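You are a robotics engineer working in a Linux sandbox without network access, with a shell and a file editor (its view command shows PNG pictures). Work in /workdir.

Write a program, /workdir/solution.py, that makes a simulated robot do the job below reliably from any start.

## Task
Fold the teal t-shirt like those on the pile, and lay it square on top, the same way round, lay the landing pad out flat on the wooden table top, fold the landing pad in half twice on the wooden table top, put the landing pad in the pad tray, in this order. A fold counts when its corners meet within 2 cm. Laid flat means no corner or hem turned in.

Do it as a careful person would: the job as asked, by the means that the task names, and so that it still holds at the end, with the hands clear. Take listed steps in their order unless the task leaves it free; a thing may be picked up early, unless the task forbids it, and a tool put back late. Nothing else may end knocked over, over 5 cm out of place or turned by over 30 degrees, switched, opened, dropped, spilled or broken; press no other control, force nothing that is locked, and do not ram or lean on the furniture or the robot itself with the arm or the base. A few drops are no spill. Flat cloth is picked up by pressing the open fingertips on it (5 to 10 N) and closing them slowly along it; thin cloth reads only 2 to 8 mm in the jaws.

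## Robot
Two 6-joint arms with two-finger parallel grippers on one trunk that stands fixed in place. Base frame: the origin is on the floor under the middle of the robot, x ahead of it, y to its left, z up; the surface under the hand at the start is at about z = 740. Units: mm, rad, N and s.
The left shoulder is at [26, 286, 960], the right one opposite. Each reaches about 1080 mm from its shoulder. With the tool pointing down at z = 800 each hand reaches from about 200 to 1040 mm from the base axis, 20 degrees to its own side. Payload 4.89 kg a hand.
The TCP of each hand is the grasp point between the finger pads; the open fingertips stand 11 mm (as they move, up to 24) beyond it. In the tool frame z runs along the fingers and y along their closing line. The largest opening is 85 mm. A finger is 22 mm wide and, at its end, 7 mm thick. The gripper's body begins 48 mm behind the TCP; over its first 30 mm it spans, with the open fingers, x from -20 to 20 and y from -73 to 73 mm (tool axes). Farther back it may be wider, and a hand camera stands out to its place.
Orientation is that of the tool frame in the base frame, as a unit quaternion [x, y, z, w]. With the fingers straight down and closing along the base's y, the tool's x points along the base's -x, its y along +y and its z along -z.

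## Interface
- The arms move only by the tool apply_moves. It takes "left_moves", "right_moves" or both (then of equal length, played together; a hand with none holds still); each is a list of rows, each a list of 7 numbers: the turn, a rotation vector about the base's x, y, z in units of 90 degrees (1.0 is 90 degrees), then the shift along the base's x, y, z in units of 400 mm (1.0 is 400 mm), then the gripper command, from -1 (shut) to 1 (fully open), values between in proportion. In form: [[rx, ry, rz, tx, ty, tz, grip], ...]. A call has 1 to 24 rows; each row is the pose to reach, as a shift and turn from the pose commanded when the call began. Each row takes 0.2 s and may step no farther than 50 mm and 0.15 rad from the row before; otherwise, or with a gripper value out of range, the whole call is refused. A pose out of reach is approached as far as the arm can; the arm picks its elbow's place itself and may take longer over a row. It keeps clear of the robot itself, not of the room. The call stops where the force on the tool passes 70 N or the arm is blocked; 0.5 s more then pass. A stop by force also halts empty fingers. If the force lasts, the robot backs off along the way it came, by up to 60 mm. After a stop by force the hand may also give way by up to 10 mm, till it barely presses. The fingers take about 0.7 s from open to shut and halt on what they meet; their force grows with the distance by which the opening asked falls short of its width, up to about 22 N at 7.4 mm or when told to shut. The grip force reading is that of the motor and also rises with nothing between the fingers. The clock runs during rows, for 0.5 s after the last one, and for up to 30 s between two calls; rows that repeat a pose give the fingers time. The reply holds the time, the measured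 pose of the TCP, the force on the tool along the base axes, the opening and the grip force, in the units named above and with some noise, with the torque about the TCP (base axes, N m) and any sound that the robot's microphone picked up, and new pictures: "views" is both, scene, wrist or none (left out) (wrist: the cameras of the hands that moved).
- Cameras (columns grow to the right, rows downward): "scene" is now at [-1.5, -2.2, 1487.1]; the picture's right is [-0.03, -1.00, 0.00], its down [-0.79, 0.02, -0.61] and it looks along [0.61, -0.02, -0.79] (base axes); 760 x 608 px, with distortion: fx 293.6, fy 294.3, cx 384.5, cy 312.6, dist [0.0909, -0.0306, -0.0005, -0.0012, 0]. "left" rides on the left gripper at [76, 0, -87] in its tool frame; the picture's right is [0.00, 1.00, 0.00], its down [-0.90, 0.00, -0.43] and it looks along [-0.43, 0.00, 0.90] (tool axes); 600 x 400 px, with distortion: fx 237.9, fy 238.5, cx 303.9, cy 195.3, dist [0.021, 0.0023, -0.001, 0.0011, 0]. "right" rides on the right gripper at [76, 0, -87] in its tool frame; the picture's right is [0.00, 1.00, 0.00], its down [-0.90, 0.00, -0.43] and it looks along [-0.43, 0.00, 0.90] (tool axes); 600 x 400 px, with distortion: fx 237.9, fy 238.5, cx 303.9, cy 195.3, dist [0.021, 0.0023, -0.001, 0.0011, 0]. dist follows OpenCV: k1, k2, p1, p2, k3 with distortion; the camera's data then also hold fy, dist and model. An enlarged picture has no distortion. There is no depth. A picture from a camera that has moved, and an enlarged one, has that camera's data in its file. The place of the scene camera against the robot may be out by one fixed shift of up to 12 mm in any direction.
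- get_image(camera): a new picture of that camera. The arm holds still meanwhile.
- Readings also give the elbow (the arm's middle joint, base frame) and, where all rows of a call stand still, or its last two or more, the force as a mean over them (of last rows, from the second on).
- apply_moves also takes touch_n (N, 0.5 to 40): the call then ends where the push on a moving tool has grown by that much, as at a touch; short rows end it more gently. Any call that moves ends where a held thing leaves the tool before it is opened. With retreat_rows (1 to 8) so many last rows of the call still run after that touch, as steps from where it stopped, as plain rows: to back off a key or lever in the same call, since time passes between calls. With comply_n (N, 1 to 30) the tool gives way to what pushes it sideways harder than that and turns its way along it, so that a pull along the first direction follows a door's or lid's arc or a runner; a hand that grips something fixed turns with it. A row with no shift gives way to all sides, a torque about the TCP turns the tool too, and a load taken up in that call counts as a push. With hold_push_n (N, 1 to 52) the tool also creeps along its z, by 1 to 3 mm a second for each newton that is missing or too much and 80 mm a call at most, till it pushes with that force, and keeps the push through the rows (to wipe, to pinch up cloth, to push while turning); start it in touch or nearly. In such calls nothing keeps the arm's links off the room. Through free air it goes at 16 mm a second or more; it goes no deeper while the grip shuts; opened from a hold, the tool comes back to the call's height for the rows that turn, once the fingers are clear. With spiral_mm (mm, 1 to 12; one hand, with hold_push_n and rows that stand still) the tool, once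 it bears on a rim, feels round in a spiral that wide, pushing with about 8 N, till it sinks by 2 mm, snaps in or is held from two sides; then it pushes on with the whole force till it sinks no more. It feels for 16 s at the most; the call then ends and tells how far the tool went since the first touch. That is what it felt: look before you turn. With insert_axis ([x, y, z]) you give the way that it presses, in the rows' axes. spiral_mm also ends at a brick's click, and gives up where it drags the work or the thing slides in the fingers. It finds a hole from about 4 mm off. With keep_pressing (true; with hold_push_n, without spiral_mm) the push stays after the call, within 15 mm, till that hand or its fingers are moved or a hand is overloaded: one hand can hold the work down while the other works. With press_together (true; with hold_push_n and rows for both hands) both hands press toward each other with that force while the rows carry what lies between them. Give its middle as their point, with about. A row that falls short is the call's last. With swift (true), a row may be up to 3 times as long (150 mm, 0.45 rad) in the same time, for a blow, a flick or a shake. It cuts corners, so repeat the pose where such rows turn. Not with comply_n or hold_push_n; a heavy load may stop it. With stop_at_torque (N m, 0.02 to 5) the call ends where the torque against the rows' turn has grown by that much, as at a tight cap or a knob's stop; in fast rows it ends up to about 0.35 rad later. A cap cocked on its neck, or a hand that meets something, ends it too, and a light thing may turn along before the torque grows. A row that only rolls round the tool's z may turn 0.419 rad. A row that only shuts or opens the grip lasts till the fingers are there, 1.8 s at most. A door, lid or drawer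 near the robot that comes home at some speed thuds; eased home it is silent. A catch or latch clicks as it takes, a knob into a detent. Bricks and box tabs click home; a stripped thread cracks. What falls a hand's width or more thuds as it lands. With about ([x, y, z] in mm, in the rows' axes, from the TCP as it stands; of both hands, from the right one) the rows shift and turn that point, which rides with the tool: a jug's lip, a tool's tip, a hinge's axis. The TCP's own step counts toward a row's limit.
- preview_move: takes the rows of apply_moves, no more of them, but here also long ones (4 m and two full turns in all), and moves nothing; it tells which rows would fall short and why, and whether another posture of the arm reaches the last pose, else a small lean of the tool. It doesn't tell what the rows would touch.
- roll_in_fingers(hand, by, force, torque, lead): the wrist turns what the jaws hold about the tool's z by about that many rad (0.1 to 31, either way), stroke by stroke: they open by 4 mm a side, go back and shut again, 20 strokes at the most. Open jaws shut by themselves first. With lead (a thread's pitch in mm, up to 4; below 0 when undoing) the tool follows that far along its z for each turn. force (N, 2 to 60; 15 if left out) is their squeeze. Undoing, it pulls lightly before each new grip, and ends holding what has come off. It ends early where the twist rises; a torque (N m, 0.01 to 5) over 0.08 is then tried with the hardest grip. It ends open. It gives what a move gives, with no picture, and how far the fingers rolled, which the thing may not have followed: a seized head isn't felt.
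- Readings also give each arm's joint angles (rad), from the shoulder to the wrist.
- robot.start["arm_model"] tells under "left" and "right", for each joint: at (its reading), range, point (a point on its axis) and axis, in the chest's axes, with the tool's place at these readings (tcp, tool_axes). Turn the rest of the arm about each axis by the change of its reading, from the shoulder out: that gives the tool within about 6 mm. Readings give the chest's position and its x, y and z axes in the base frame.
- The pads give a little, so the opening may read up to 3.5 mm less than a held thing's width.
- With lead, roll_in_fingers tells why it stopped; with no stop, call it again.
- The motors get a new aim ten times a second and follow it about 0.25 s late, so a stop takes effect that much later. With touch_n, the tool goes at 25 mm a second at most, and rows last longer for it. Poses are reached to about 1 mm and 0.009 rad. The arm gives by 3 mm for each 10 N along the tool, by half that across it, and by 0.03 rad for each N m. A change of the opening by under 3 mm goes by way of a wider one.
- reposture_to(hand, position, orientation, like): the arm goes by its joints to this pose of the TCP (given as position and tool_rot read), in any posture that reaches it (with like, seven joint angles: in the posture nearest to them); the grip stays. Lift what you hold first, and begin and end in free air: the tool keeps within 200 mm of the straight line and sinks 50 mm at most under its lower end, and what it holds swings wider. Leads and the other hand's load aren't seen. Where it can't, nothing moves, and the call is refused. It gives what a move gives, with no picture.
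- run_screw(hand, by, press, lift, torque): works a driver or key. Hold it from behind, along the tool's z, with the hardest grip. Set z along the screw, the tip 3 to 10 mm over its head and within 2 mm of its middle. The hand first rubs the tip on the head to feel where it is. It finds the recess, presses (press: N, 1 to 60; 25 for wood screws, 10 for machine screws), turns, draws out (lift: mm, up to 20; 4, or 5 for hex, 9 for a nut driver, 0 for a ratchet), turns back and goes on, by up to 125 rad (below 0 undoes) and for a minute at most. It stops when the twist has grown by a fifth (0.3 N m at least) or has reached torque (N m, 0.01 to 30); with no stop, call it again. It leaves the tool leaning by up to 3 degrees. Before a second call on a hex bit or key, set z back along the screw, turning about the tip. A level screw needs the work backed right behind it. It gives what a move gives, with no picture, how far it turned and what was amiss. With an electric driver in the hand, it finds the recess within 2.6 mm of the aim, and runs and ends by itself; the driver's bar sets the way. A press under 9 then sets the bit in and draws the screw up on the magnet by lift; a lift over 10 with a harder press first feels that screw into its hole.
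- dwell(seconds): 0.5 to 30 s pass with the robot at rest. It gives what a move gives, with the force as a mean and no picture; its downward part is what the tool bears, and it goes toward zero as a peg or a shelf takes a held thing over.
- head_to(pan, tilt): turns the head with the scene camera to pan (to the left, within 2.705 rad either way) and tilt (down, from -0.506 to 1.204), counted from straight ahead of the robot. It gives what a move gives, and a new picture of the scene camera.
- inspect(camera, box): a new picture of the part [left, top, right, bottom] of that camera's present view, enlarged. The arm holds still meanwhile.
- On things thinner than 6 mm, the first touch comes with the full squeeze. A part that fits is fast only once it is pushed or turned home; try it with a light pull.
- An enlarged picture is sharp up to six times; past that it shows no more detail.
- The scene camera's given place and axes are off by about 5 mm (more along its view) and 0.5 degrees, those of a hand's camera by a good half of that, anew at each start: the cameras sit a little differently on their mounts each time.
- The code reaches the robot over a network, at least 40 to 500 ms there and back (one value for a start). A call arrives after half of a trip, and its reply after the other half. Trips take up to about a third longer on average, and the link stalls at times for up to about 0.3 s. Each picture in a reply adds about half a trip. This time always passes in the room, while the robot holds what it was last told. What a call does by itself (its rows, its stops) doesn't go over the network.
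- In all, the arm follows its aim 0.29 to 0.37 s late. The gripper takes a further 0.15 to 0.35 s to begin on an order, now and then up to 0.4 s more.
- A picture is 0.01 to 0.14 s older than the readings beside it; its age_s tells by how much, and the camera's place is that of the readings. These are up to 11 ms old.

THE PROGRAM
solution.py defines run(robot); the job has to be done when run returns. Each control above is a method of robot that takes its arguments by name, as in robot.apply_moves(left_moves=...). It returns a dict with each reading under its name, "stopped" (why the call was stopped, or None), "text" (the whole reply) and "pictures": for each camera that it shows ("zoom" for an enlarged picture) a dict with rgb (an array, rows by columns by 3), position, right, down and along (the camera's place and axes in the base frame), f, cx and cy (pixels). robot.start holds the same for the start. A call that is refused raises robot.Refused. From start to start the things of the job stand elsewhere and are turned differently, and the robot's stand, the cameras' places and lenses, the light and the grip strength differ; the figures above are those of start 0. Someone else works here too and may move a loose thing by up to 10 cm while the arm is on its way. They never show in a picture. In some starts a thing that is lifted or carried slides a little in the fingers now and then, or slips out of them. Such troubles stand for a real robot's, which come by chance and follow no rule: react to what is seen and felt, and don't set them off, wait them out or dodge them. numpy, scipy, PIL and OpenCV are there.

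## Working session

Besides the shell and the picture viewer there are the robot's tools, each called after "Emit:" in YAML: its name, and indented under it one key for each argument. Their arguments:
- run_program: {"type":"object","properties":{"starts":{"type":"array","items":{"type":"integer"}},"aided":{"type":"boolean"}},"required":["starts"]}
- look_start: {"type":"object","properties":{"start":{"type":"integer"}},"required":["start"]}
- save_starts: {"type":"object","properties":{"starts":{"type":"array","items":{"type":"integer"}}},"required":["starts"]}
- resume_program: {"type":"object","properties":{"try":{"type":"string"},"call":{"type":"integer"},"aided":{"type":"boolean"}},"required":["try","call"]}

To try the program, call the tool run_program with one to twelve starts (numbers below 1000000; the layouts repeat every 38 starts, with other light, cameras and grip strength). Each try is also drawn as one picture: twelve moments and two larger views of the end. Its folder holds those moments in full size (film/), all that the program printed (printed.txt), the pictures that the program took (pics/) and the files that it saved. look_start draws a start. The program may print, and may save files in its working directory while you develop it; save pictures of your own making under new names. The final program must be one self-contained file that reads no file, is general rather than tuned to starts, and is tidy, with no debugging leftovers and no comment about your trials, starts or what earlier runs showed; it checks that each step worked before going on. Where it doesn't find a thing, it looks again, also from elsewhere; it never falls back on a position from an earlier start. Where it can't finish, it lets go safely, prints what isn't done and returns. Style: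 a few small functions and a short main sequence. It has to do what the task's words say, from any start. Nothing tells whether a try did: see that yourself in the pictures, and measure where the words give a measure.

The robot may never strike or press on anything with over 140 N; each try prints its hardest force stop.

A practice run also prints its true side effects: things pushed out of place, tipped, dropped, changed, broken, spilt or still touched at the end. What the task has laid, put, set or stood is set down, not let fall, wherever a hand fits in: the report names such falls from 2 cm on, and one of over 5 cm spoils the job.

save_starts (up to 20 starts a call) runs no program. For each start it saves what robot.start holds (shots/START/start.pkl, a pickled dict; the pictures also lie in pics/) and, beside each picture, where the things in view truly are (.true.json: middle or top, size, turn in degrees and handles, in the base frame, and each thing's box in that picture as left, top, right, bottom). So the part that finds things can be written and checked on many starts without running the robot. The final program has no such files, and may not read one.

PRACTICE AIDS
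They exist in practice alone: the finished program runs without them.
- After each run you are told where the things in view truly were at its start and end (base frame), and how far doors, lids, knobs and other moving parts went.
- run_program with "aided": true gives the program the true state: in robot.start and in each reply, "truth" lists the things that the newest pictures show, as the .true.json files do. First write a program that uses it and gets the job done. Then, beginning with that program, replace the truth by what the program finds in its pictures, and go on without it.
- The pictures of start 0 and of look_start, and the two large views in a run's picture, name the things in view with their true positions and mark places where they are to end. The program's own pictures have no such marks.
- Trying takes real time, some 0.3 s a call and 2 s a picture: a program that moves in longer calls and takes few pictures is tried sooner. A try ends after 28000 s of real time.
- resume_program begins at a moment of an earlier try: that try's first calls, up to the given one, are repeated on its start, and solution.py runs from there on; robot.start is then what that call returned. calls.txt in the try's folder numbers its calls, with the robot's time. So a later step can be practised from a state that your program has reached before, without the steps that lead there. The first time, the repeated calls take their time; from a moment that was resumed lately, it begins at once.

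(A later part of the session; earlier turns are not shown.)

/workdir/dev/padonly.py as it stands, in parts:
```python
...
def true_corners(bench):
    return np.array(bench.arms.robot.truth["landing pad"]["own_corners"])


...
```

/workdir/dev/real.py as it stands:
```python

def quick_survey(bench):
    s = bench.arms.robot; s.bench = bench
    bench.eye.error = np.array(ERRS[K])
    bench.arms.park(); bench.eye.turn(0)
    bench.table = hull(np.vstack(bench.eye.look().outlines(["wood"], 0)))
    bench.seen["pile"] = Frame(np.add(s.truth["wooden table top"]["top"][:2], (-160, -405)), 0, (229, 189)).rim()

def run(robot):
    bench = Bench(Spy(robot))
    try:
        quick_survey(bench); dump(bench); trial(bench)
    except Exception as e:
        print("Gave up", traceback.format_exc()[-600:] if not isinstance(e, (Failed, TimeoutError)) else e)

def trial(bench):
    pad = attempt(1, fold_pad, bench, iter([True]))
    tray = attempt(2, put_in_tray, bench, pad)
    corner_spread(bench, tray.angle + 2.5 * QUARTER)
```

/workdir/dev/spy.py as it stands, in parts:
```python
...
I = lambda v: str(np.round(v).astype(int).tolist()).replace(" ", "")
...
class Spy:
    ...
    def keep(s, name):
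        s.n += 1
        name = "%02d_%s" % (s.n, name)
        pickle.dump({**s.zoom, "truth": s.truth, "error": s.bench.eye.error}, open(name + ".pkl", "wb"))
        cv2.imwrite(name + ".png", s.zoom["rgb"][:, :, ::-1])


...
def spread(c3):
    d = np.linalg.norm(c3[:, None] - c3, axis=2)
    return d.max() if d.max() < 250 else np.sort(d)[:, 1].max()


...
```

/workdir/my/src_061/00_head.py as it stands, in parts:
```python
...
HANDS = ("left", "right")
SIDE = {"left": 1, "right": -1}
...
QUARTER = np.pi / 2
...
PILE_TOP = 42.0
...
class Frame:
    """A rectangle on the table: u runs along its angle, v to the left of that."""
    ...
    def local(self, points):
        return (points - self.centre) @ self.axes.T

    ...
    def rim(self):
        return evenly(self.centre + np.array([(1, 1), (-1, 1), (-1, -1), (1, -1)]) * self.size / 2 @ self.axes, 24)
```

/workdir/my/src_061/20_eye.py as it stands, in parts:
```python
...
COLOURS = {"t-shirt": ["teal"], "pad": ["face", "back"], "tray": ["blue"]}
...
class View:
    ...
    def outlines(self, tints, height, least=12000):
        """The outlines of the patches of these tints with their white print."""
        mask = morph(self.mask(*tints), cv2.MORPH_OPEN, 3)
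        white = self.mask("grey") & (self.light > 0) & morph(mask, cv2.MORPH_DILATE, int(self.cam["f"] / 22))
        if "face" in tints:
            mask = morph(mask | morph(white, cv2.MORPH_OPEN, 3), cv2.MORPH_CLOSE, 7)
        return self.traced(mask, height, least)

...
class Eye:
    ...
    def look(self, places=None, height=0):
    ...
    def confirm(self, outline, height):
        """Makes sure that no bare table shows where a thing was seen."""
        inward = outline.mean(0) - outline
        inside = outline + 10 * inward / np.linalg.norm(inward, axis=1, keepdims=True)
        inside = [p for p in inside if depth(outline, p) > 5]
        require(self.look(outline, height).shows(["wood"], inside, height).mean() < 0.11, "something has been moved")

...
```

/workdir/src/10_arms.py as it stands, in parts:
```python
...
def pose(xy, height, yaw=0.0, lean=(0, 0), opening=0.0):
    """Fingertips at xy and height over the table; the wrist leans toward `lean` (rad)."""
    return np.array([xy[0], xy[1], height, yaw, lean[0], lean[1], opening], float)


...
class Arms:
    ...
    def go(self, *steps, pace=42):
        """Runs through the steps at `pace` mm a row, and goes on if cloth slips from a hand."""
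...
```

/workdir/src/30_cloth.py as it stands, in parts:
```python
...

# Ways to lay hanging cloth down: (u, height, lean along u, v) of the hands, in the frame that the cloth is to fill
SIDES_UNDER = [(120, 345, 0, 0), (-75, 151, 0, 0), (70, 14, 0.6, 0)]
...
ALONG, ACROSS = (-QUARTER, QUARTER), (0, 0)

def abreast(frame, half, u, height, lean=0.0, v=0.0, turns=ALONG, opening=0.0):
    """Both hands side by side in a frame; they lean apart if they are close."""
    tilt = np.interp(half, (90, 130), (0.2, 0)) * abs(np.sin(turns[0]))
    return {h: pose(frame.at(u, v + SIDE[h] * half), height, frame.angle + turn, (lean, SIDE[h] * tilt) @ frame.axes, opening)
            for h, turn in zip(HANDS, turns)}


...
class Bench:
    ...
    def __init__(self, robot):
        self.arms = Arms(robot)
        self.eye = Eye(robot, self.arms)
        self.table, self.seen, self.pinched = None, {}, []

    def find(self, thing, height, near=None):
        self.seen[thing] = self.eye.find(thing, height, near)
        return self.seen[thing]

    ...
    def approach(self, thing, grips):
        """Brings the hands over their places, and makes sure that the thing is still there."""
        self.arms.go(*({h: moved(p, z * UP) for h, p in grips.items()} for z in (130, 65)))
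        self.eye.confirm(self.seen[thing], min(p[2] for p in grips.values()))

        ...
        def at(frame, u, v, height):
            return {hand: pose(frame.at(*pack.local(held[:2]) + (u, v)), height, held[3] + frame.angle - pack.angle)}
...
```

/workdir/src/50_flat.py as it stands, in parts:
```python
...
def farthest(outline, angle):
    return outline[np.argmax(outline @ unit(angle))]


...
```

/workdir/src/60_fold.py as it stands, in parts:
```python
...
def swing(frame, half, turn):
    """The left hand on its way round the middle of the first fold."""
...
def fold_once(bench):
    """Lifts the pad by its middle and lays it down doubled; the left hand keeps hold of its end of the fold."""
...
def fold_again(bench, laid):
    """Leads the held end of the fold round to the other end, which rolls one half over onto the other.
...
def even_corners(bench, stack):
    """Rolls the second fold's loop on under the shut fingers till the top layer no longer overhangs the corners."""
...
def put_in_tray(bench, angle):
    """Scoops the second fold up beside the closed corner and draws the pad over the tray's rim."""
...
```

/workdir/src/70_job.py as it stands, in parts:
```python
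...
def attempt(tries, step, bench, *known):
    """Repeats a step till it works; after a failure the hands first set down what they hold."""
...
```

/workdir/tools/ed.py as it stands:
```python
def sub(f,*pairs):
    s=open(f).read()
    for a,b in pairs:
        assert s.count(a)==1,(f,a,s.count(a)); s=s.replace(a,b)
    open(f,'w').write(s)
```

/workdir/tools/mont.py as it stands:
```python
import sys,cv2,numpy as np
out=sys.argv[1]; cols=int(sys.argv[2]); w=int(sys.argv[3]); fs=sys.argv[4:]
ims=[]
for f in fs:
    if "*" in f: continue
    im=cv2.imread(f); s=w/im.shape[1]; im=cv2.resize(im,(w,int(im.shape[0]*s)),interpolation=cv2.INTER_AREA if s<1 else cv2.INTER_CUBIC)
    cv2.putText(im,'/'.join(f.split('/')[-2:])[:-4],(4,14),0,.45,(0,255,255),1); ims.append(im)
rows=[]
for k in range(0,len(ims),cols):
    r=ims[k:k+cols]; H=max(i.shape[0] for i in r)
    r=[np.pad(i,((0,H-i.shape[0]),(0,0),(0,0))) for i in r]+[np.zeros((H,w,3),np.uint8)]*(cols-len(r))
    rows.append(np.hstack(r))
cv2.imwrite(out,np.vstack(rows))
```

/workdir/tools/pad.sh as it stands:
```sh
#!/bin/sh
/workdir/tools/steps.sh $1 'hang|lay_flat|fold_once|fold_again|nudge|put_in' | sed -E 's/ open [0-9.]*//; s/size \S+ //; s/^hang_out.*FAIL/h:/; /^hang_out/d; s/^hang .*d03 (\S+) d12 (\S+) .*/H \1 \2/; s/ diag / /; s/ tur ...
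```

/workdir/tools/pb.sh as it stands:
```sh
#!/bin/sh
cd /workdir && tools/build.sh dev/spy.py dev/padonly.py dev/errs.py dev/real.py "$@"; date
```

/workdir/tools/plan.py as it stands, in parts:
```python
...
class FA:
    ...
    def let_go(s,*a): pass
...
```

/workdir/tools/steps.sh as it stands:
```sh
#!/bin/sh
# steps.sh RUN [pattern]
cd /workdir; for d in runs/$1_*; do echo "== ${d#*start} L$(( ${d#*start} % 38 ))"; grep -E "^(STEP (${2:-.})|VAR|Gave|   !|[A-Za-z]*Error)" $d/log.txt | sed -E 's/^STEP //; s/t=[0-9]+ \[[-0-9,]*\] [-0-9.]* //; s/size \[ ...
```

Emit:
run_program:
  starts: [76,89,92,114,117,77,81,87,90,99,105,107]
  aided: true

```text
start 76: the program ran to its end; ended at 146 s after 71 calls; force stops 0; side effects: none; picture: runs/062_start76/film.png
truly, at the start (base frame, mm): teal t-shirt middle [606.0, -300.0, 742.0], its own corners (two of the hem, then the upper outer ends) [[375.0, -133.0, 742.0], [375.0, -466.0, 742.0], [721.0, -552.0, 743.0], [721.0, -47.0, 743.0]], the middle of its top edge [809.0, -300.0, 742.0], 100% lying open; landing pad middle [520.0, 118.0, 741.0], its own corners [[302.0, 285.0, 731.0], [355.0, -93.0, 741.0], [729.0, -44.0, 744.0], [675.0, 334.0, 741.0]], 100% lying open; wooden table top top [705.0, -300.0, 740.0], turned -90.0 degrees; pad tray top [910.0, 336.0, 744.0], turned -171.0 degrees
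truly, at the end (base frame, mm): teal t-shirt middle [553.0, -940.0, 774.0], its own corners (two of the hem, then the upper outer ends) [[478.0, -899.0, 741.0], [461.0, -969.0, 742.0], [551.0, -1005.0, 741.0], [553.0, -858.0, 741.0]], the middle of its top edge [602.0, -912.0, 742.0], 19% lying open; landing pad middle [514.0, -89.0, 744.0], its own corners [[541.0, -227.0, 741.0], [557.0, -194.0, 741.0], [549.0, -205.0, 741.0], [552.0, -207.0, 742.0]], 28% lying open; wooden table top top [705.0, -300.0, 740.0], turned -90.0 degrees; pad tray top [910.0, 336.0, 744.0], turned -171.0 degrees; folded teal t-shirt middle [545.0, -704.0, 771.0], turned -89.0 degrees; folded teal t-shirt middle [555.0, -700.0, 750.0], turned -91.0 degrees

start 89: the program ran to its end; ended at 200 s after 98 calls; force stops 0; side effects: none; picture: runs/062_start89/film.png
truly, at the start (base frame, mm): teal t-shirt middle [656.0, -150.0, 742.0], its own corners (two of the hem, then the upper outer ends) [[425.0, 17.0, 742.0], [425.0, -316.0, 742.0], [771.0, -402.0, 743.0], [771.0, 102.0, 743.0]], the middle of its top edge [859.0, -150.0, 742.0], 100% lying open; landing pad middle [537.0, 264.0, 739.0], its own corners [[363.0, 434.0, 687.0], [367.0, 57.0, 738.0], [742.0, 98.0, 748.0], [695.0, 477.0, 741.0]], 100% lying open; wooden table top top [755.0, -150.0, 740.0], turned -90.0 degrees; pad tray top [918.0, 357.0, 744.0], turned -106.0 degrees; folded teal t-shirt middle [595.0, -555.0, 771.0], turned -89.0 degrees; folded teal t-shirt middle [605.0, -551.0, 750.0], turned -91.0 degrees
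truly, at the end (base frame, mm): teal t-shirt middle [603.0, -785.0, 774.0], its own corners (two of the hem, then the upper outer ends) [[548.0, -761.0, 742.0], [489.0, -807.0, 742.0], [610.0, -857.0, 741.0], [585.0, -726.0, 741.0]], the middle of its top edge [618.0, -720.0, 751.0], 20% lying open; landing pad middle [921.0, 345.0, 748.0], its own corners [[812.0, 271.0, 750.0], [819.0, 271.0, 745.0], [815.0, 277.0, 746.0], [814.0, 289.0, 748.0]], 27% lying open; wooden table top top [755.0, -150.0, 740.0], turned -90.0 degrees; pad tray top [918.0, 357.0, 744.0], turned -105.0 degrees; folded teal t-shirt middle [595.0, -555.0, 771.0], turned -89.0 degrees; folded teal t-shirt middle [605.0, -551.0, 750.0], turned -91.0 degrees

start 92: the program ran to its end; ended at 161 s after 79 calls; force stops 1, the hardest at 70 N; side effects: none; picture: runs/062_start92/film.png
truly, at the start (base frame, mm): teal t-shirt middle [606.0, -200.0, 742.0], its own corners (two of the hem, then the upper outer ends) [[375.0, -33.0, 742.0], [375.0, -366.0, 742.0], [721.0, -452.0, 743.0], [721.0, 52.0, 743.0]], the middle of its top edge [809.0, -200.0, 742.0], 100% lying open; landing pad middle [511.0, 218.0, 741.0], its own corners [[309.0, 405.0, 733.0], [327.0, 24.0, 741.0], [705.0, 38.0, 751.0], [685.0, 418.0, 741.0]], 100% lying open; wooden table top top [705.0, -200.0, 740.0], turned -90.0 degrees; pad tray top [870.0, 402.0, 744.0], turned 13.0 degrees
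truly, at the end (base frame, mm): teal t-shirt middle [541.0, -829.0, 775.0], its own corners (two of the hem, then the upper outer ends) [[487.0, -833.0, 742.0], [421.0, -903.0, 742.0], [557.0, -922.0, 741.0], [558.0, -823.0, 741.0]], the middle of its top edge [568.0, -753.0, 742.0], 20% lying open; landing pad middle [513.0, -87.0, 746.0], its own corners [[543.0, -218.0, 741.0], [553.0, -197.0, 741.0], [543.0, -211.0, 741.0], [556.0, -199.0, 744.0]], 27% lying open; wooden table top top [705.0, -200.0, 740.0], turned -90.0 degrees; pad tray top [870.0, 402.0, 744.0], turned 13.0 degrees; folded teal t-shirt middle [545.0, -605.0, 771.0], turned -89.0 degrees; folded teal t-shirt middle [555.0, -601.0, 750.0], turned -91.0 degrees

start 114: the program ran to its end; ended at 163 s after 71 calls; force stops 0; side effects: none; picture: runs/062_start114/film.png
truly, at the start (base frame, mm): teal t-shirt middle [606.0, -300.0, 742.0], its own corners (two of the hem, then the upper outer ends) [[375.0, -133.0, 742.0], [375.0, -466.0, 742.0], [721.0, -552.0, 743.0], [721.0, -47.0, 743.0]], the middle of its top edge [809.0, -300.0, 742.0], 100% lying open; landing pad middle [520.0, 118.0, 741.0], its own corners [[302.0, 285.0, 731.0], [355.0, -93.0, 741.0], [729.0, -44.0, 744.0], [675.0, 334.0, 741.0]], 100% lying open; wooden table top top [705.0, -300.0, 740.0], turned -90.0 degrees; pad tray top [910.0, 336.0, 744.0], turned -171.0 degrees; folded teal t-shirt middle [545.0, -704.0, 771.0], turned -89.0 degrees
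truly, at the end (base frame, mm): teal t-shirt middle [549.0, -934.0, 774.0], its own corners (two of the hem, then the upper outer ends) [[467.0, -904.0, 742.0], [472.0, -983.0, 742.0], [545.0, -996.0, 741.0], [540.0, -867.0, 741.0]], the middle of its top edge [671.0, -950.0, 750.0], 19% lying open; landing pad middle [514.0, -89.0, 745.0], its own corners [[542.0, -222.0, 741.0], [553.0, -199.0, 741.0], [545.0, -208.0, 741.0], [552.0, -206.0, 742.0]], 27% lying open; wooden table top top [705.0, -300.0, 740.0], turned -90.0 degrees; pad tray top [910.0, 336.0, 744.0], turned -171.0 degrees; folded teal t-shirt middle [545.0, -704.0, 771.0], turned -89.0 degrees; folded teal t-shirt middle [555.0, -700.0, 750.0], turned -91.0 degrees

start 117: the program ran to its end; ended at 189 s after 97 calls; force stops 0; side effects: none; picture: runs/062_start117/film.png
truly, at the start (base frame, mm): teal t-shirt middle [606.0, -150.0, 742.0], its own corners (two of the hem, then the upper outer ends) [[375.0, 17.0, 742.0], [375.0, -316.0, 742.0], [721.0, -402.0, 743.0], [721.0, 102.0, 743.0]], the middle of its top edge [809.0, -150.0, 742.0], 100% lying open; landing pad middle [483.0, 261.0, 739.0], its own corners [[313.0, 435.0, 686.0], [313.0, 56.0, 731.0], [686.0, 92.0, 748.0], [644.0, 471.0, 741.0]], 100% lying open; wooden table top top [705.0, -150.0, 740.0], turned -90.0 degrees; pad tray top [868.0, 253.0, 744.0], turned 1.0 degrees; pad tray middle [868.0, 253.0, 757.0], turned 1.0 degrees; folded teal t-shirt middle [545.0, -555.0, 771.0], turned -89.0 degrees; folded teal t-shirt middle [555.0, -551.0, 750.0], turned -91.0 degrees
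truly, at the end (base frame, mm): teal t-shirt middle [548.0, -773.0, 775.0], its own corners (two of the hem, then the upper outer ends) [[472.0, -768.0, 742.0], [479.0, -848.0, 742.0], [538.0, -833.0, 741.0], [547.0, -720.0, 741.0]], the middle of its top edge [579.0, -842.0, 744.0], 18% lying open; landing pad middle [884.0, 250.0, 749.0], its own corners [[785.0, 166.0, 750.0], [793.0, 158.0, 745.0], [796.0, 161.0, 747.0], [800.0, 163.0, 748.0]], 26% lying open; wooden table top top [705.0, -150.0, 740.0], turned -90.0 degrees; pad tray top [868.0, 253.0, 744.0], turned 1.0 degrees; folded teal t-shirt middle [545.0, -555.0, 771.0], turned -89.0 degrees; folded teal t-shirt middle [555.0, -551.0, 750.0], turned -91.0 degrees

start 77: the program ran to its end; ended at 200 s after 87 calls; force stops 1, the hardest at 70 N; side effects: none; picture: runs/062_start77/film.png
truly, at the start (base frame, mm): teal t-shirt middle [456.0, -250.0, 742.0], its own corners (two of the hem, then the upper outer ends) [[225.0, -83.0, 742.0], [225.0, -416.0, 742.0], [571.0, -502.0, 743.0], [571.0, 2.0, 743.0]], the middle of its top edge [659.0, -250.0, 742.0], 100% lying open; landing pad middle [353.0, 119.0, 755.0], its own corners [[246.0, 233.0, 754.0], [243.0, 23.0, 741.0], [459.0, 27.0, 741.0], [457.0, 218.0, 741.0]], 35% lying open; wooden table top top [555.0, -250.0, 740.0], turned -90.0 degrees; pad tray top [665.0, 365.0, 744.0], turned -89.0 degrees; pad tray middle [665.0, 365.0, 757.0], turned -89.0 degrees
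truly, at the end (base frame, mm): teal t-shirt middle [395.0, -868.0, 771.0], its own corners (two of the hem, then the upper outer ends) [[313.0, -872.0, 742.0], [335.0, -945.0, 742.0], [393.0, -941.0, 741.0], [399.0, -808.0, 741.0]], the middle of its top edge [422.0, -940.0, 759.0], 20% lying open; landing pad middle [513.0, -118.0, 745.0], its own corners [[543.0, -245.0, 748.0], [551.0, -230.0, 741.0], [541.0, -241.0, 741.0], [555.0, -230.0, 745.0]], 27% lying open; wooden table top top [555.0, -250.0, 740.0], turned -90.0 degrees; pad tray top [665.0, 365.0, 744.0], turned -89.0 degrees; folded teal t-shirt middle [395.0, -655.0, 771.0], turned -89.0 degrees; folded teal t-shirt middle [405.0, -651.0, 750.0], turned -91.0 degrees

start 81: the program ran to its end; ended at 261 s after 118 calls; force stops 0; side effects: none; picture: runs/062_start81/film.png
truly, at the start (base frame, mm): teal t-shirt middle [556.0, -250.0, 742.0], its own corners (two of the hem, then the upper outer ends) [[325.0, -83.0, 742.0], [325.0, -416.0, 742.0], [671.0, -502.0, 743.0], [671.0, 3.0, 743.0]], the middle of its top edge [759.0, -250.0, 742.0], 100% lying open; landing pad middle [453.0, 119.0, 755.0], its own corners [[346.0, 233.0, 754.0], [343.0, 23.0, 741.0], [559.0, 27.0, 741.0], [557.0, 219.0, 741.0]], 35% lying open; wooden table top top [655.0, -250.0, 740.0], turned -90.0 degrees; pad tray top [736.0, 277.0, 744.0], turned 85.0 degrees; pad tray middle [736.0, 277.0, 757.0], turned 85.0 degrees; folded teal t-shirt middle [495.0, -654.0, 771.0], turned -89.0 degrees; folded teal t-shirt middle [505.0, -650.0, 750.0], turned -91.0 degrees
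truly, at the end (base frame, mm): teal t-shirt middle [497.0, -881.0, 775.0], its own corners (two of the hem, then the upper outer ends) [[425.0, -833.0, 742.0], [417.0, -930.0, 742.0], [488.0, -934.0, 741.0], [492.0, -824.0, 741.0]], the middle of its top edge [618.0, -872.0, 749.0], 19% lying open; landing pad middle [454.0, -149.0, 745.0], its own corners [[481.0, -284.0, 744.0], [497.0, -258.0, 741.0], [480.0, -267.0, 741.0], [489.0, -266.0, 742.0]], 28% lying open; wooden table top top [655.0, -250.0, 740.0], turned -90.0 degrees; pad tray top [736.0, 277.0, 744.0], turned 85.0 degrees; folded teal t-shirt middle [495.0, -654.0, 771.0], turned -89.0 degrees; folded teal t-shirt middle [505.0, -650.0, 750.0], turned -91.0 degrees

start 87: the program ran to its end; ended at 273 s after 149 calls; force stops 0; side effects: none; picture: runs/062_start87/film.png
truly, at the start (base frame, mm): teal t-shirt middle [606.0, -250.0, 742.0], its own corners (two of the hem, then the upper outer ends) [[375.0, -83.0, 742.0], [375.0, -416.0, 742.0], [721.0, -502.0, 743.0], [721.0, 2.0, 743.0]], the middle of its top edge [809.0, -250.0, 742.0], 100% lying open; landing pad middle [503.0, 119.0, 755.0], its own corners [[396.0, 233.0, 754.0], [393.0, 23.0, 741.0], [609.0, 27.0, 741.0], [607.0, 218.0, 741.0]], 35% lying open; wooden table top top [705.0, -250.0, 740.0], turned -90.0 degrees; pad tray top [853.0, 333.0, 744.0], turned -20.0 degrees; pad tray middle [853.0, 333.0, 757.0], turned -20.0 degrees; folded teal t-shirt middle [545.0, -655.0, 771.0], turned -89.0 degrees; folded teal t-shirt middle [555.0, -651.0, 750.0], turned -91.0 degrees
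truly, at the end (base frame, mm): teal t-shirt middle [541.0, -864.0, 764.0], its own corners (two of the hem, then the upper outer ends) [[476.0, -915.0, 741.0], [456.0, -958.0, 742.0], [539.0, -956.0, 741.0], [561.0, -823.0, 741.0]], the middle of its top edge [576.0, -935.0, 753.0], 24% lying open; landing pad middle [857.0, 350.0, 749.0], its own corners [[906.0, 234.0, 752.0], [903.0, 239.0, 745.0], [893.0, 227.0, 745.0], [899.0, 235.0, 748.0]], 27% lying open; wooden table top top [705.0, -250.0, 740.0], turned -90.0 degrees; pad tray top [853.0, 333.0, 744.0], turned -20.0 degrees; folded teal t-shirt middle [545.0, -655.0, 771.0], turned -89.0 degrees; folded teal t-shirt middle [555.0, -651.0, 750.0], turned -91.0 degrees

start 90: the program ran to its end; ended at 190 s after 86 calls; force stops 0; side effects: none; picture: runs/062_start90/film.png
truly, at the start (base frame, mm): teal t-shirt middle [556.0, -100.0, 742.0], its own corners (two of the hem, then the upper outer ends) [[325.0, 67.0, 742.0], [325.0, -266.0, 742.0], [671.0, -352.0, 743.0], [671.0, 152.0, 743.0]], the middle of its top edge [759.0, -100.0, 742.0], 100% lying open; landing pad middle [453.0, 269.0, 755.0], its own corners [[346.0, 383.0, 754.0], [343.0, 173.0, 741.0], [559.0, 177.0, 741.0], [557.0, 368.0, 741.0]], 35% lying open; wooden table top top [655.0, -100.0, 740.0], turned -90.0 degrees; pad tray top [738.0, 490.0, 744.0], turned -5.0 degrees; pad tray middle [738.0, 490.0, 757.0], turned -5.0 degrees; folded teal t-shirt middle [495.0, -505.0, 771.0], turned -89.0 degrees
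truly, at the end (base frame, mm): teal t-shirt middle [497.0, -727.0, 773.0], its own corners (two of the hem, then the upper outer ends) [[452.0, -742.0, 741.0], [418.0, -786.0, 742.0], [492.0, -787.0, 741.0], [477.0, -688.0, 741.0]], the middle of its top edge [575.0, -761.0, 742.0], 21% lying open; landing pad middle [514.0, -87.0, 745.0], its own corners [[541.0, -218.0, 746.0], [552.0, -196.0, 741.0], [542.0, -210.0, 741.0], [553.0, -198.0, 745.0]], 27% lying open; wooden table top top [655.0, -100.0, 740.0], turned -90.0 degrees; pad tray top [738.0, 490.0, 744.0], turned -5.0 degrees; folded teal t-shirt middle [495.0, -505.0, 771.0], turned -89.0 degrees; folded teal t-shirt middle [505.0, -501.0, 750.0], turned -91.0 degrees

start 99: the program ran to its end; ended at 212 s after 88 calls; force stops 0; side effects: none; picture: runs/062_start99/film.png
truly, at the start (base frame, mm): teal t-shirt middle [506.0, -250.0, 742.0], its own corners (two of the hem, then the upper outer ends) [[275.0, -83.0, 742.0], [275.0, -416.0, 742.0], [621.0, -502.0, 743.0], [621.0, 2.0, 743.0]], the middle of its top edge [709.0, -250.0, 742.0], 100% lying open; landing pad middle [403.0, 119.0, 755.0], its own corners [[296.0, 233.0, 754.0], [293.0, 23.0, 741.0], [509.0, 27.0, 741.0], [507.0, 218.0, 741.0]], 35% lying open; wooden table top top [605.0, -250.0, 740.0], turned -90.0 degrees; pad tray top [708.0, 386.0, 744.0], turned 8.0 degrees; pad tray middle [708.0, 386.0, 757.0], turned 8.0 degrees
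truly, at the end (base frame, mm): teal t-shirt middle [447.0, -889.0, 774.0], its own corners (two of the hem, then the upper outer ends) [[394.0, -856.0, 741.0], [366.0, -949.0, 742.0], [435.0, -931.0, 741.0], [424.0, -813.0, 741.0]], the middle of its top edge [532.0, -925.0, 742.0], 19% lying open; landing pad middle [514.0, -89.0, 745.0], its own corners [[542.0, -222.0, 746.0], [554.0, -198.0, 741.0], [540.0, -207.0, 741.0], [557.0, -202.0, 747.0]], 28% lying open; wooden table top top [605.0, -250.0, 740.0], turned -90.0 degrees; pad tray top [708.0, 386.0, 744.0], turned 8.0 degrees; folded teal t-shirt middle [445.0, -655.0, 771.0], turned -89.0 degrees; folded teal t-shirt middle [455.0, -651.0, 750.0], turned -91.0 degrees

start 105: the program ran to its end; ended at 204 s after 108 calls; force stops 0; side effects: none; picture: runs/062_start105/film.png
truly, at the start (base frame, mm): teal t-shirt middle [506.0, -200.0, 742.0], its own corners (two of the hem, then the upper outer ends) [[275.0, -33.0, 742.0], [275.0, -366.0, 742.0], [621.0, -452.0, 743.0], [621.0, 52.0, 743.0]], the middle of its top edge [709.0, -200.0, 742.0], 100% lying open; landing pad middle [403.0, 169.0, 755.0], its own corners [[296.0, 283.0, 754.0], [293.0, 73.0, 741.0], [509.0, 77.0, 741.0], [507.0, 268.0, 741.0]], 35% lying open; wooden table top top [605.0, -200.0, 740.0], turned -90.0 degrees; pad tray top [712.0, 305.0, 744.0], turned -99.0 degrees; pad tray middle [712.0, 305.0, 757.0], turned -99.0 degrees
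truly, at the end (base frame, mm): teal t-shirt middle [448.0, -807.0, 771.0], its own corners (two of the hem, then the upper outer ends) [[391.0, -829.0, 742.0], [372.0, -878.0, 742.0], [431.0, -881.0, 741.0], [416.0, -760.0, 741.0]], the middle of its top edge [513.0, -871.0, 755.0], 20% lying open; landing pad middle [719.0, 302.0, 749.0], its own corners [[619.0, 232.0, 752.0], [605.0, 243.0, 745.0], [594.0, 253.0, 745.0], [623.0, 236.0, 748.0]], 28% lying open; wooden table top top [605.0, -200.0, 740.0], turned -90.0 degrees; pad tray top [712.0, 305.0, 744.0], turned -99.0 degrees; folded teal t-shirt middle [445.0, -605.0, 771.0], turned -89.0 degrees; folded teal t-shirt middle [455.0, -601.0, 750.0], turned -91.0 degrees; pad tray middle [712.0, 305.0, 757.0], turned -99.0 degrees

start 107: the program ran to its end; ended at 163 s after 80 calls; force stops 0; side effects: none; picture: runs/062_start107/film.png
truly, at the start (base frame, mm): teal t-shirt middle [556.0, -200.0, 742.0], its own corners (two of the hem, then the upper outer ends) [[325.0, -33.0, 742.0], [325.0, -366.0, 742.0], [671.0, -452.0, 743.0], [671.0, 52.0, 743.0]], the middle of its top edge [759.0, -200.0, 742.0], 100% lying open; landing pad middle [427.0, 232.0, 737.0], its own corners [[300.0, 479.0, 741.0], [268.0, 117.0, 649.0], [541.0, -6.0, 741.0], [658.0, 357.0, 748.0]], 97% lying open; wooden table top top [655.0, -200.0, 740.0], turned -90.0 degrees; pad tray top [832.0, 359.0, 744.0], turned 137.0 degrees; pad tray middle [832.0, 359.0, 757.0], turned 137.0 degrees
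truly, at the end (base frame, mm): teal t-shirt middle [496.0, -824.0, 775.0], its own corners (two of the hem, then the upper outer ends) [[413.0, -807.0, 742.0], [458.0, -898.0, 742.0], [484.0, -891.0, 741.0], [484.0, -750.0, 741.0]], the middle of its top edge [602.0, -856.0, 746.0], 19% lying open; landing pad middle [514.0, -89.0, 745.0], its own corners [[541.0, -225.0, 741.0], [557.0, -197.0, 741.0], [537.0, -209.0, 741.0], [555.0, -206.0, 742.0]], 28% lying open; wooden table top top [655.0, -200.0, 740.0], turned -90.0 degrees; pad tray top [805.0, 324.0, 744.0], turned 166.0 degrees; folded teal t-shirt middle [495.0, -605.0, 771.0], turned -89.0 degrees; folded teal t-shirt middle [505.0, -601.0, 750.0], turned -91.0 degrees; pad tray middle [805.0, 324.0, 757.0], turned 166.0 degrees
```

```bash
cd /workdir; tools/steps.sh 062 | sed -E 's/ open [0-9.]*//; s/size \S+ //' | cut -c1-140
```

```text
== 105 L29
draw_out sides [240,373,364,322] diag [484,423] turn -0.0 top 30
hang_out sides [368,371,369,377] diag [531,519] turn 0.3 top 11
lay_flat sides [368,371,369,377] diag [531,519] turn 0.3 top 11
fold_once pairs [20,4] [13,-2] max 21 top 25
fold_again up [[-17,7],[4,-5],[-18,-1]] max 24 top 45
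even_corners up [[-17,7],[5,-5],[-13,-3]] max 25 top 44
put_in_tray up [[-12,8],[19,-4],[16,-9]] max 34 top 33
corner_spread apart 36 up [[-12,8],[19,-4],[16,-9]] max 34 top 33
== 107 L31
hang_out sides [354,378,352,379] diag [531,504] turn -0.2 top 13 FAIL the pad's corners were not free
hang_out sides [343,379,379,379] diag [520,527] turn -0.0 top 33
lay_flat sides [376,381,378,379] diag [540,530] turn -0.0 top 6
fold_once pairs [18,3] [13,-2] max 18 top 26
fold_again up [[-20,12],[-9,-3],[-32,1]] max 32 top 27
even_corners up [[-20,12],[-9,-3],[-32,1]] max 32 top 27 FAIL something has been moved
Gave up something has been moved
== 114 L0
hang_out sides [378,381,377,380] diag [541,531] turn -0.0 top 4
lay_flat sides [379,381,377,380] diag [542,531] turn -0.0 top 3
fold_once pairs [19,6] [9,0] max 20 top 26
fold_again up [[-12,3],[-7,-2],[-25,-1]] max 25 top 34
even_corners up [[-12,3],[-7,-2],[-25,-1]] max 25 top 34 FAIL something has been moved
Gave up something has been moved
== 117 L3
hang_out sides [377,379,378,380] diag [540,531] turn -0.0 top 4
lay_flat sides [377,380,378,380] diag [540,531] turn -0.0 top 4
fold_once pairs [19,7] [10,-2] max 20 top 25
fold_again up [[-13,4],[-8,-1],[-27,0]] max 27 top 39
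even_corners up [[-13,4],[-7,-2],[-23,-2]] max 23 top 38
put_in_tray up [[3,3],[7,5],[-8,8]] max 15 top 34
corner_spread apart 13 up [[3,3],[7,5],[-8,8]] max 15 top 34
== 76 L0
hang_out sides [361,380,377,374] diag [539,516] turn -0.0 top 17
lay_flat sides [374,380,377,378] diag [540,527] turn 0.0 top 4
fold_once pairs [20,2] [12,-1] max 20 top 25
fold_again up [[-13,2],[-14,-2],[-37,-2]] max 37 top 29
even_corners up [[-13,2],[-14,-2],[-37,-2]] max 37 top 29 FAIL something has been moved
Gave up something has been moved
== 77 L1
draw_out sides [272,365,363,339] diag [476,468] turn 0.1 top 33
   ! call 35 stopped in row 7 (right hand): the force on the tool passed its limit at 70 N
hang_out sides [368,373,372,377] diag [533,520] turn 0.3 top 11
lay_flat sides [367,375,374,378] diag [534,522] turn 0.3 top 11
fold_once pairs [15,2] [8,2] max 15 top 25
fold_again up [[-14,4],[2,-4],[-17,0]] max 19 top 42
even_corners up [[-14,4],[2,-4],[-17,0]] max 19 top 42 FAIL something has been moved
Gave up something has been moved
== 81 L5
draw_out sides [219,376,357,311] diag [451,431] turn 0.0 top 22
hang_out sides [368,370,336,357] diag [493,517] turn 0.1 top 18
lay_flat sides [368,370,336,357] diag [493,517] turn 0.1 top 18 FAIL the pad does not lie flat
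hang_out sides [374,376,368,376] diag [536,520] turn -0.3 top 7
lay_flat sides [377,378,370,379] diag [539,525] turn -0.3 top 7
fold_once pairs [17,2] [11,-5] max 17 top 26
fold_again up [[-16,11],[-11,3],[-30,2]] max 31 top 36
even_corners up [[-16,11],[-11,3],[-30,2]] max 31 top 36 FAIL something has been moved
Gave up something has been moved
== 87 L11
draw_out sides [278,367,359,331] diag [470,472] turn 0.1 top 28
hang_out sides [305,373,375,375] diag [513,496] turn 0.1 top 34
lay_flat sides [339,381,375,377] diag [528,513] turn 0.0 top 29 FAIL the pad does not lie flat
hang_out sides [376,375,372,377] diag [535,526] turn -0.0 top 9
lay_flat sides [378,377,376,379] diag [539,529] turn -0.0 top 9
fold_once pairs [15,12] [12,0] max 19 top 25
fold_again up [[-14,3],[-6,0],[-22,1]] max 22 top 35
even_corners up [[-13,2],[-7,0],[-16,-2]] max 17 top 35
put_in_tray up [[-15,5],[-5,2],[-4,-5]] max 16 top 37
corner_spread apart 16 up [[-15,5],[-5,2],[-4,-5]] max 16 top 37
== 89 L13
hang_out sides [362,379,379,375] diag [539,518] turn -0.0 top 17
lay_flat sides [375,380,378,379] diag [540,530] turn 0.0 top 4
fold_once pairs [17,1] [9,-1] max 17 top 26
fold_again up [[-11,2],[-15,4],[-32,1]] max 32 top 27
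even_corners up [[-11,2],[-15,4],[-13,-15]] max 20 top 25
put_in_tray up [[-5,5],[-9,16],[-7,-2]] max 19 top 27
corner_spread apart 3 up [[-5,5],[-9,16],[-7,-2]] max 19 top 27
== 90 L14
draw_out sides [255,373,356,313] diag [460,451] turn 0.1 top 24
hang_out sides [366,373,373,378] diag [536,517] turn 0.3 top 9
lay_flat sides [365,374,373,378] diag [535,518] turn 0.3 top 9
fold_once pairs [20,4] [13,1] max 20 top 26
fold_again up [[-17,2],[-1,-2],[-25,-1]] max 25 top 42
even_corners up [[-17,2],[-1,-2],[-25,-1]] max 25 top 42 FAIL something has been moved
Gave up something has been moved
== 92 L16
hang_out sides [370,381,377,378] diag [540,525] turn -0.1 top 10 FAIL the pad's corners were not free
   ! call 27 stopped in row 7 (left hand): the force on the tool passed its limit at 70 N
hang_out sides [378,380,376,379] diag [540,531] turn -0.0 top 6
lay_flat sides [378,381,377,379] diag [541,530] turn -0.0 top 6
fold_once pairs [19,9] [13,1] max 21 top 26
fold_again up [[-17,2],[0,-4],[-23,-1]] max 23 top 46
even_corners up [[-17,2],[0,-4],[-23,-1]] max 23 top 46 FAIL something has been moved
Gave up something has been moved
== 99 L23
draw_out sides [288,357,362,337] diag [488,459] turn 0.1 top 35
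hang_out sides [368,367,353,352] diag [507,511] turn 0.3 top 15
lay_flat sides [367,376,359,361] diag [516,519] turn 0.3 top 16
fold_once pairs [21,3] [9,-3] max 21 top 25
fold_again up [[-15,8],[-2,-5],[-27,-1]] max 27 top 45
even_corners up [[-15,8],[-2,-5],[-27,-1]] max 27 top 45 FAIL something has been moved
Gave up something has been moved
```

```bash
cd /workdir && cat > /tmp/a.py <<'E'
import re,glob,numpy as np
for d in sorted(glob.glob('runs/062_*')):
    L=open(d+'/log.txt').read()
    seg=L[L.rindex('BEGIN fold_once'):L.index('STEP fold_once')]
    out=[]
    for m in re.finditer(r'#(\d+) t=\d+ w=\d+ l (\S+) F(\S+) o(\S+) g\d+ r (\S+) F(\S+) o(\S+)',seg):
        l,fl,r,fr=[np.array(eval(m.group(i))) for i in (2,3,5,6)]
        dd=(l-r)[:2]; n=np.linalg.norm(dd)
        if n<420: out.append('%d/%d'%(n/2,(fr-fl)[:2]@dd/n/2))
        if n<420 and float(m.group(4))<20 and float(m.group(7))<20: o=(m.group(4),m.group(7))
    print(d[14:],' '.join(out),o,re.search(r'STEP fold_again.*up (\S+) max \d+ (top \d+)',L).groups())
E
python3 /tmp/a.py; python3 tools/mont.py /tmp/m.png 4 460 $(for k in 92 90 76 89; do ls runs/062_start$k/*fold_once.png; done) $(for k in 92 90 76 89; do ls runs/062_start$k/*fold_again.png; done) runs/062_start105/*even_corners.png runs/062_start105/*put_in_tray.png runs/062_start89/*put_in_tray.png runs/062_start89/*corner_spread.png
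```

```text
105 171/0 171/0 171/0 171/0 172/0 174/1 177/4 176/1 177/2 178/0 178/0 ('3.0', '2.5') ('[[-17,7],[4,-5],[-18,-1]]', 'top 45')
107 171/0 173/0 172/0 172/0 172/0 175/0 177/6 176/4 175/1 176/0 175/0 ('2.7', '2.6') ('[[-20,12],[-9,-3],[-32,1]]', 'top 27')
114 173/0 173/0 173/0 173/-1 173/0 175/2 174/2 176/3 176/0 176/0 ('2.8', '3.2') ('[[-12,3],[-7,-2],[-25,-1]]', 'top 34')
117 172/0 173/0 173/-1 173/0 172/0 175/1 175/1 176/3 177/0 176/0 ('2.9', '3.1') ('[[-13,4],[-8,-1],[-27,0]]', 'top 39')
76 168/0 170/0 170/-1 170/0 170/0 172/2 172/2 172/1 172/0 172/0 ('2.6', '2.2') ('[[-13,2],[-14,-2],[-37,-2]]', 'top 29')
77 170/0 172/0 171/0 171/0 171/-1 173/1 174/2 174/1 174/0 174/0 ('2.7', '2.7') ('[[-14,4],[2,-4],[-17,0]]', 'top 42')
81 169/0 171/0 171/-1 171/0 171/0 173/1 175/5 175/4 174/3 176/0 175/0 ('2.5', '2.9') ('[[-16,11],[-11,3],[-30,2]]', 'top 36')
87 171/0 171/0 171/0 172/0 172/0 175/2 174/1 174/1 173/0 174/0 ('2.7', '2.9') ('[[-14,3],[-6,0],[-22,1]]', 'top 35')
89 171/0 171/0 171/0 171/0 173/0 174/2 174/1 174/2 174/0 175/0 ('2.4', '2.5') ('[[-11,2],[-15,4],[-32,1]]', 'top 27')
90 171/0 172/0 172/0 172/0 172/0 174/2 174/1 174/1 174/0 174/0 ('3.0', '3.1') ('[[-17,2],[-1,-2],[-25,-1]]', 'top 42')
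92 174/0 173/0 172/-2 173/0 172/0 175/3 175/4 175/3 176/0 174/0 ('2.9', '2.8') ('[[-17,2],[0,-4],[-23,-1]]', 'top 46')
99 170/0 170/0 170/0 170/0 170/0 173/2 175/4 174/2 174/4 176/0 175/0 ('2.9', '2.3') ('[[-15,8],[-2,-5],[-27,-1]]', 'top 45')
```

View /tmp/m.png

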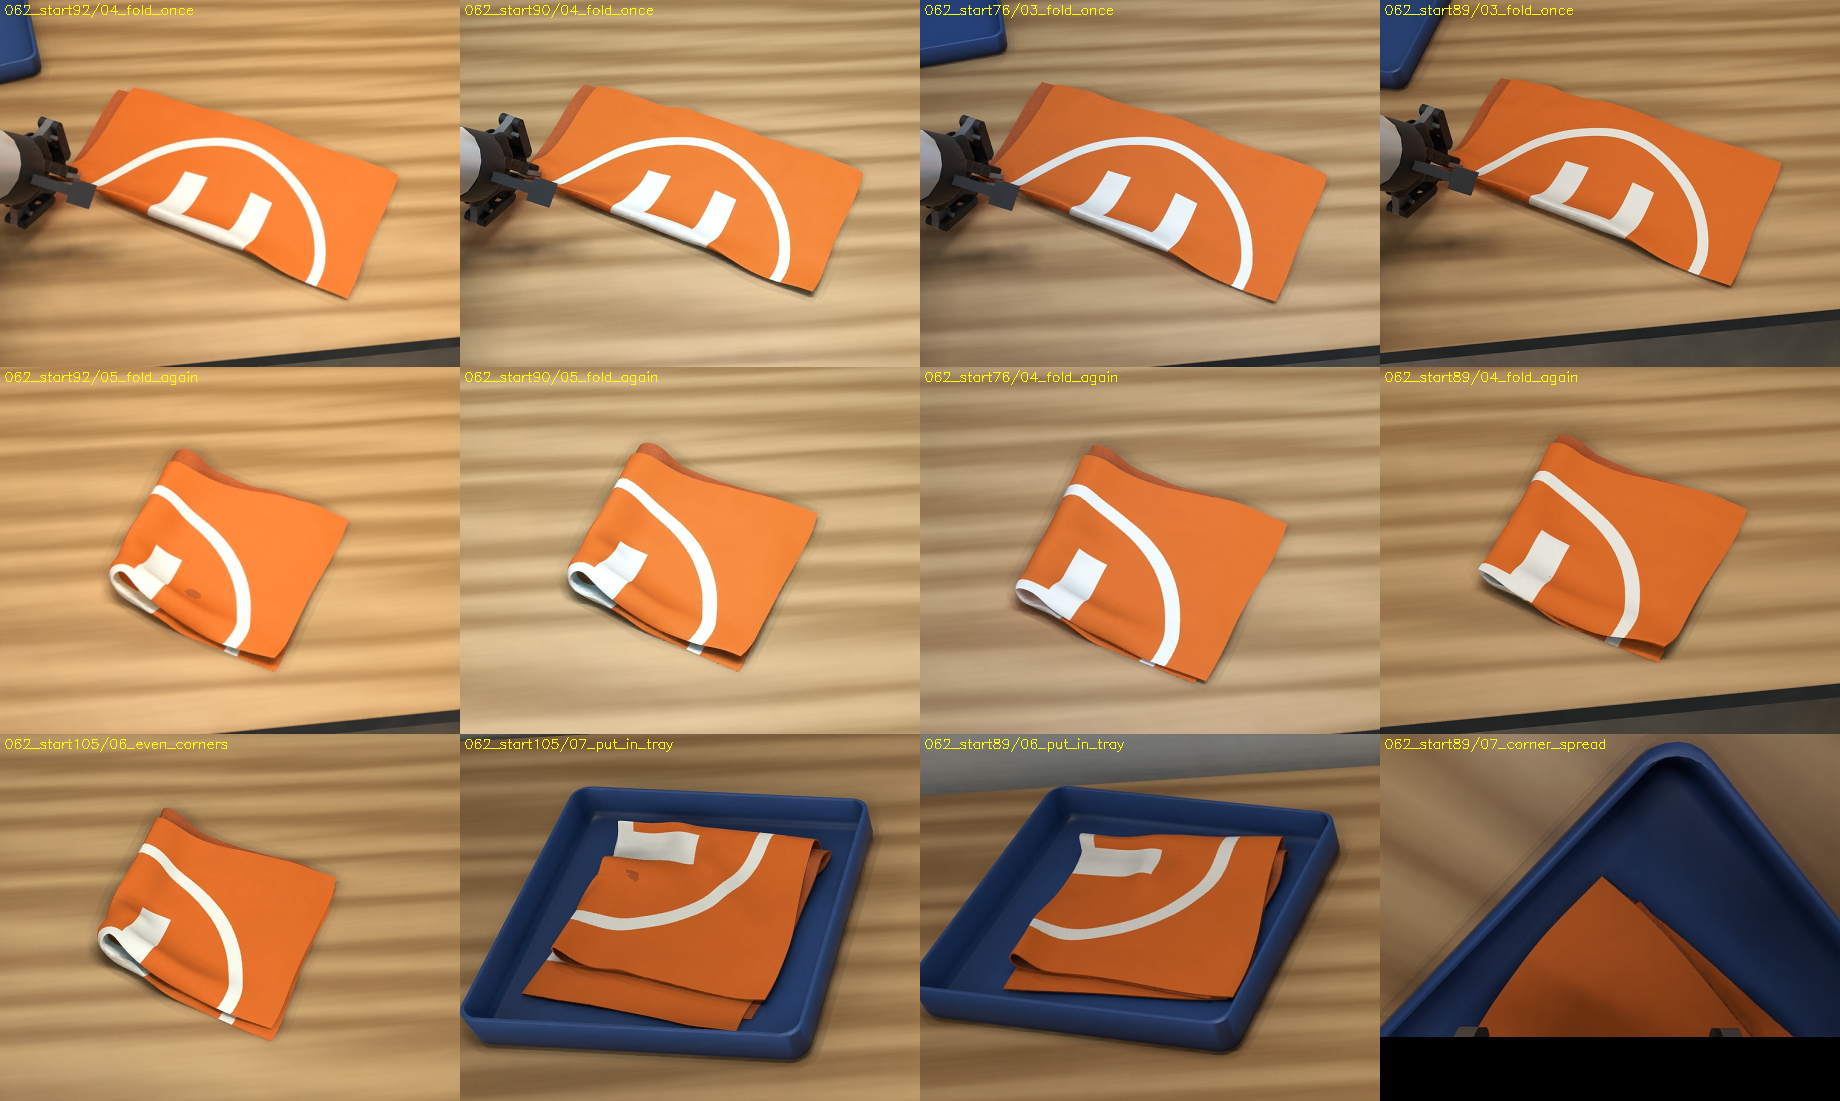

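```bash
cd /workdir; cat > /tmp/p.py <<'E'
exec(open('tools/ed.py').read())
sub('src/30_cloth.py',
('(u, height, lean along u, v) of','(u, height, lean along u, twist) of'),
('''def abreast(frame, half, u, height, lean=0.0, v=0.0, turns=ALONG, opening=0.0):
    """Both hands side by side in a frame; they lean apart if they are close."""''','''def abreast(frame, half, u, height, lean=0.0, twist=0.0, turns=ALONG, opening=0.0):
    """Both hands side by side in a frame; a twist leans them opposite ways, and they lean apart if they are close."""'''),
('''    return {h: pose(frame.at(u, v + SIDE[h] * half), height, frame.angle + turn, (lean, SIDE[h] * tilt) @ frame.axes, opening)
            for h, turn in zip(HANDS, turns)}''','''    return {h: pose(frame.at(u, side * half), height, frame.angle + turn, (lean - side * twist, side * tilt) @ frame.axes, opening)
            for (h, side), turn in zip(SIDE.items(), turns)}'''),
('self.table, self.seen, self.pinched = None, {}, []','self.table, self.seen, self.seen_at, self.pinched = None, {}, {"pile": PILE_TOP - 8}, []'),
('''        self.seen[thing] = self.eye.find(thing, height, near)
''','''        self.seen[thing], self.seen_at[thing] = self.eye.find(thing, height, near), height
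'''),
('self.eye.confirm(self.seen[thing], min(p[2] for p in grips.values()))','self.eye.confirm(self.seen[thing], self.seen_at[thing])'),
('{"pile": PILE_TOP - 8}','{}'))
E
python3 /tmp/p.py
cat > dev/x.py <<'E'

STARTS = [76, 78, 79, 80, 116, 117, 118, 140, 89, 92, 98, 114]
VAR = STARTS.index(K); BUDGET = 300
TREAD = [(150, 40, 15, 12, 10), (150, 22, 12, 10, 9), (158, 45, 12, 10, 9)][VAR % 3]
TW = [0, 0.4][VAR % 2]; HI = [20, 45][VAR // 6]
DOUBLED = [(150, 210, 0, TW), (85, 160, 0, TW), (10, 85, -0.3, TW / 2), (-75, 11, -0.6, 0)]
INTO_TRAY = np.add(INTO_TRAY, [(0, 0, HI), (0, 0, HI), (0, 0, 0)])

def m(bench, f, tag, pic=False):
    view = bench.eye.look(Frame(f.at(80, 80), f.angle, (260, 260)).rim(), 10)
    if pic: bench.arms.robot.keep(tag)
    c = true_corners(bench); l = f.local(c[:, :2]); top = bench.arms.robot.truth["landing pad"]["top_z"] - 740
    print("STEP m", tag, I(l[[2, 3, 0]] - l[1]), "%.0f" % spread(c), "c1" + I(l[1]), "z%d" % top)
    return view, l

def trial(bench):
    print("VAR", TW, TREAD[:3], HI)
    attempt(3, lay_flat, bench)
    laid = fold_once(bench)
    half = laid.local(bench.arms.at("left")[:2])[1]
    stack = Frame(farthest(bench.eye.look(laid.rim()).outlines(COLOURS["pad"], 3)[0], laid.angle - QUARTER / 2), laid.angle + QUARTER)
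    bench.arms.go(*(swing(laid, half, turn) for turn in np.linspace(0, np.pi, 19)[1:]), pace=20)
    for out in (7, 14, 21, 28, 0):
        view, l = m(bench, stack, "r", out == 7)
        print("STEP m e" + I(stack.local(farthest(view.outlines(COLOURS["pad"], 3, 3000)[0], laid.angle - QUARTER / 2)) - l[0] + l[2]))
        if l[3, 0] < l[2, 0] + 3 or not out: break
        bench.arms.go(swing(laid, half + out, np.pi), pace=15)
    bench.arms.let_go(26)
    find = bench.find
    def found(*a): o = find(*a); v = bench.eye.view; m(bench, stack, "t"); return o
    bench.find = found; even_corners(bench, stack); bench.find = find
    tray = put_in_tray(bench, stack.angle)
    print("STEP m turn%.1f" % (tray.angle - stack.angle))
E
tools/pb.sh dev/x.py
```

```text
1125 solution.py
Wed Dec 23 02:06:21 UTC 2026
```

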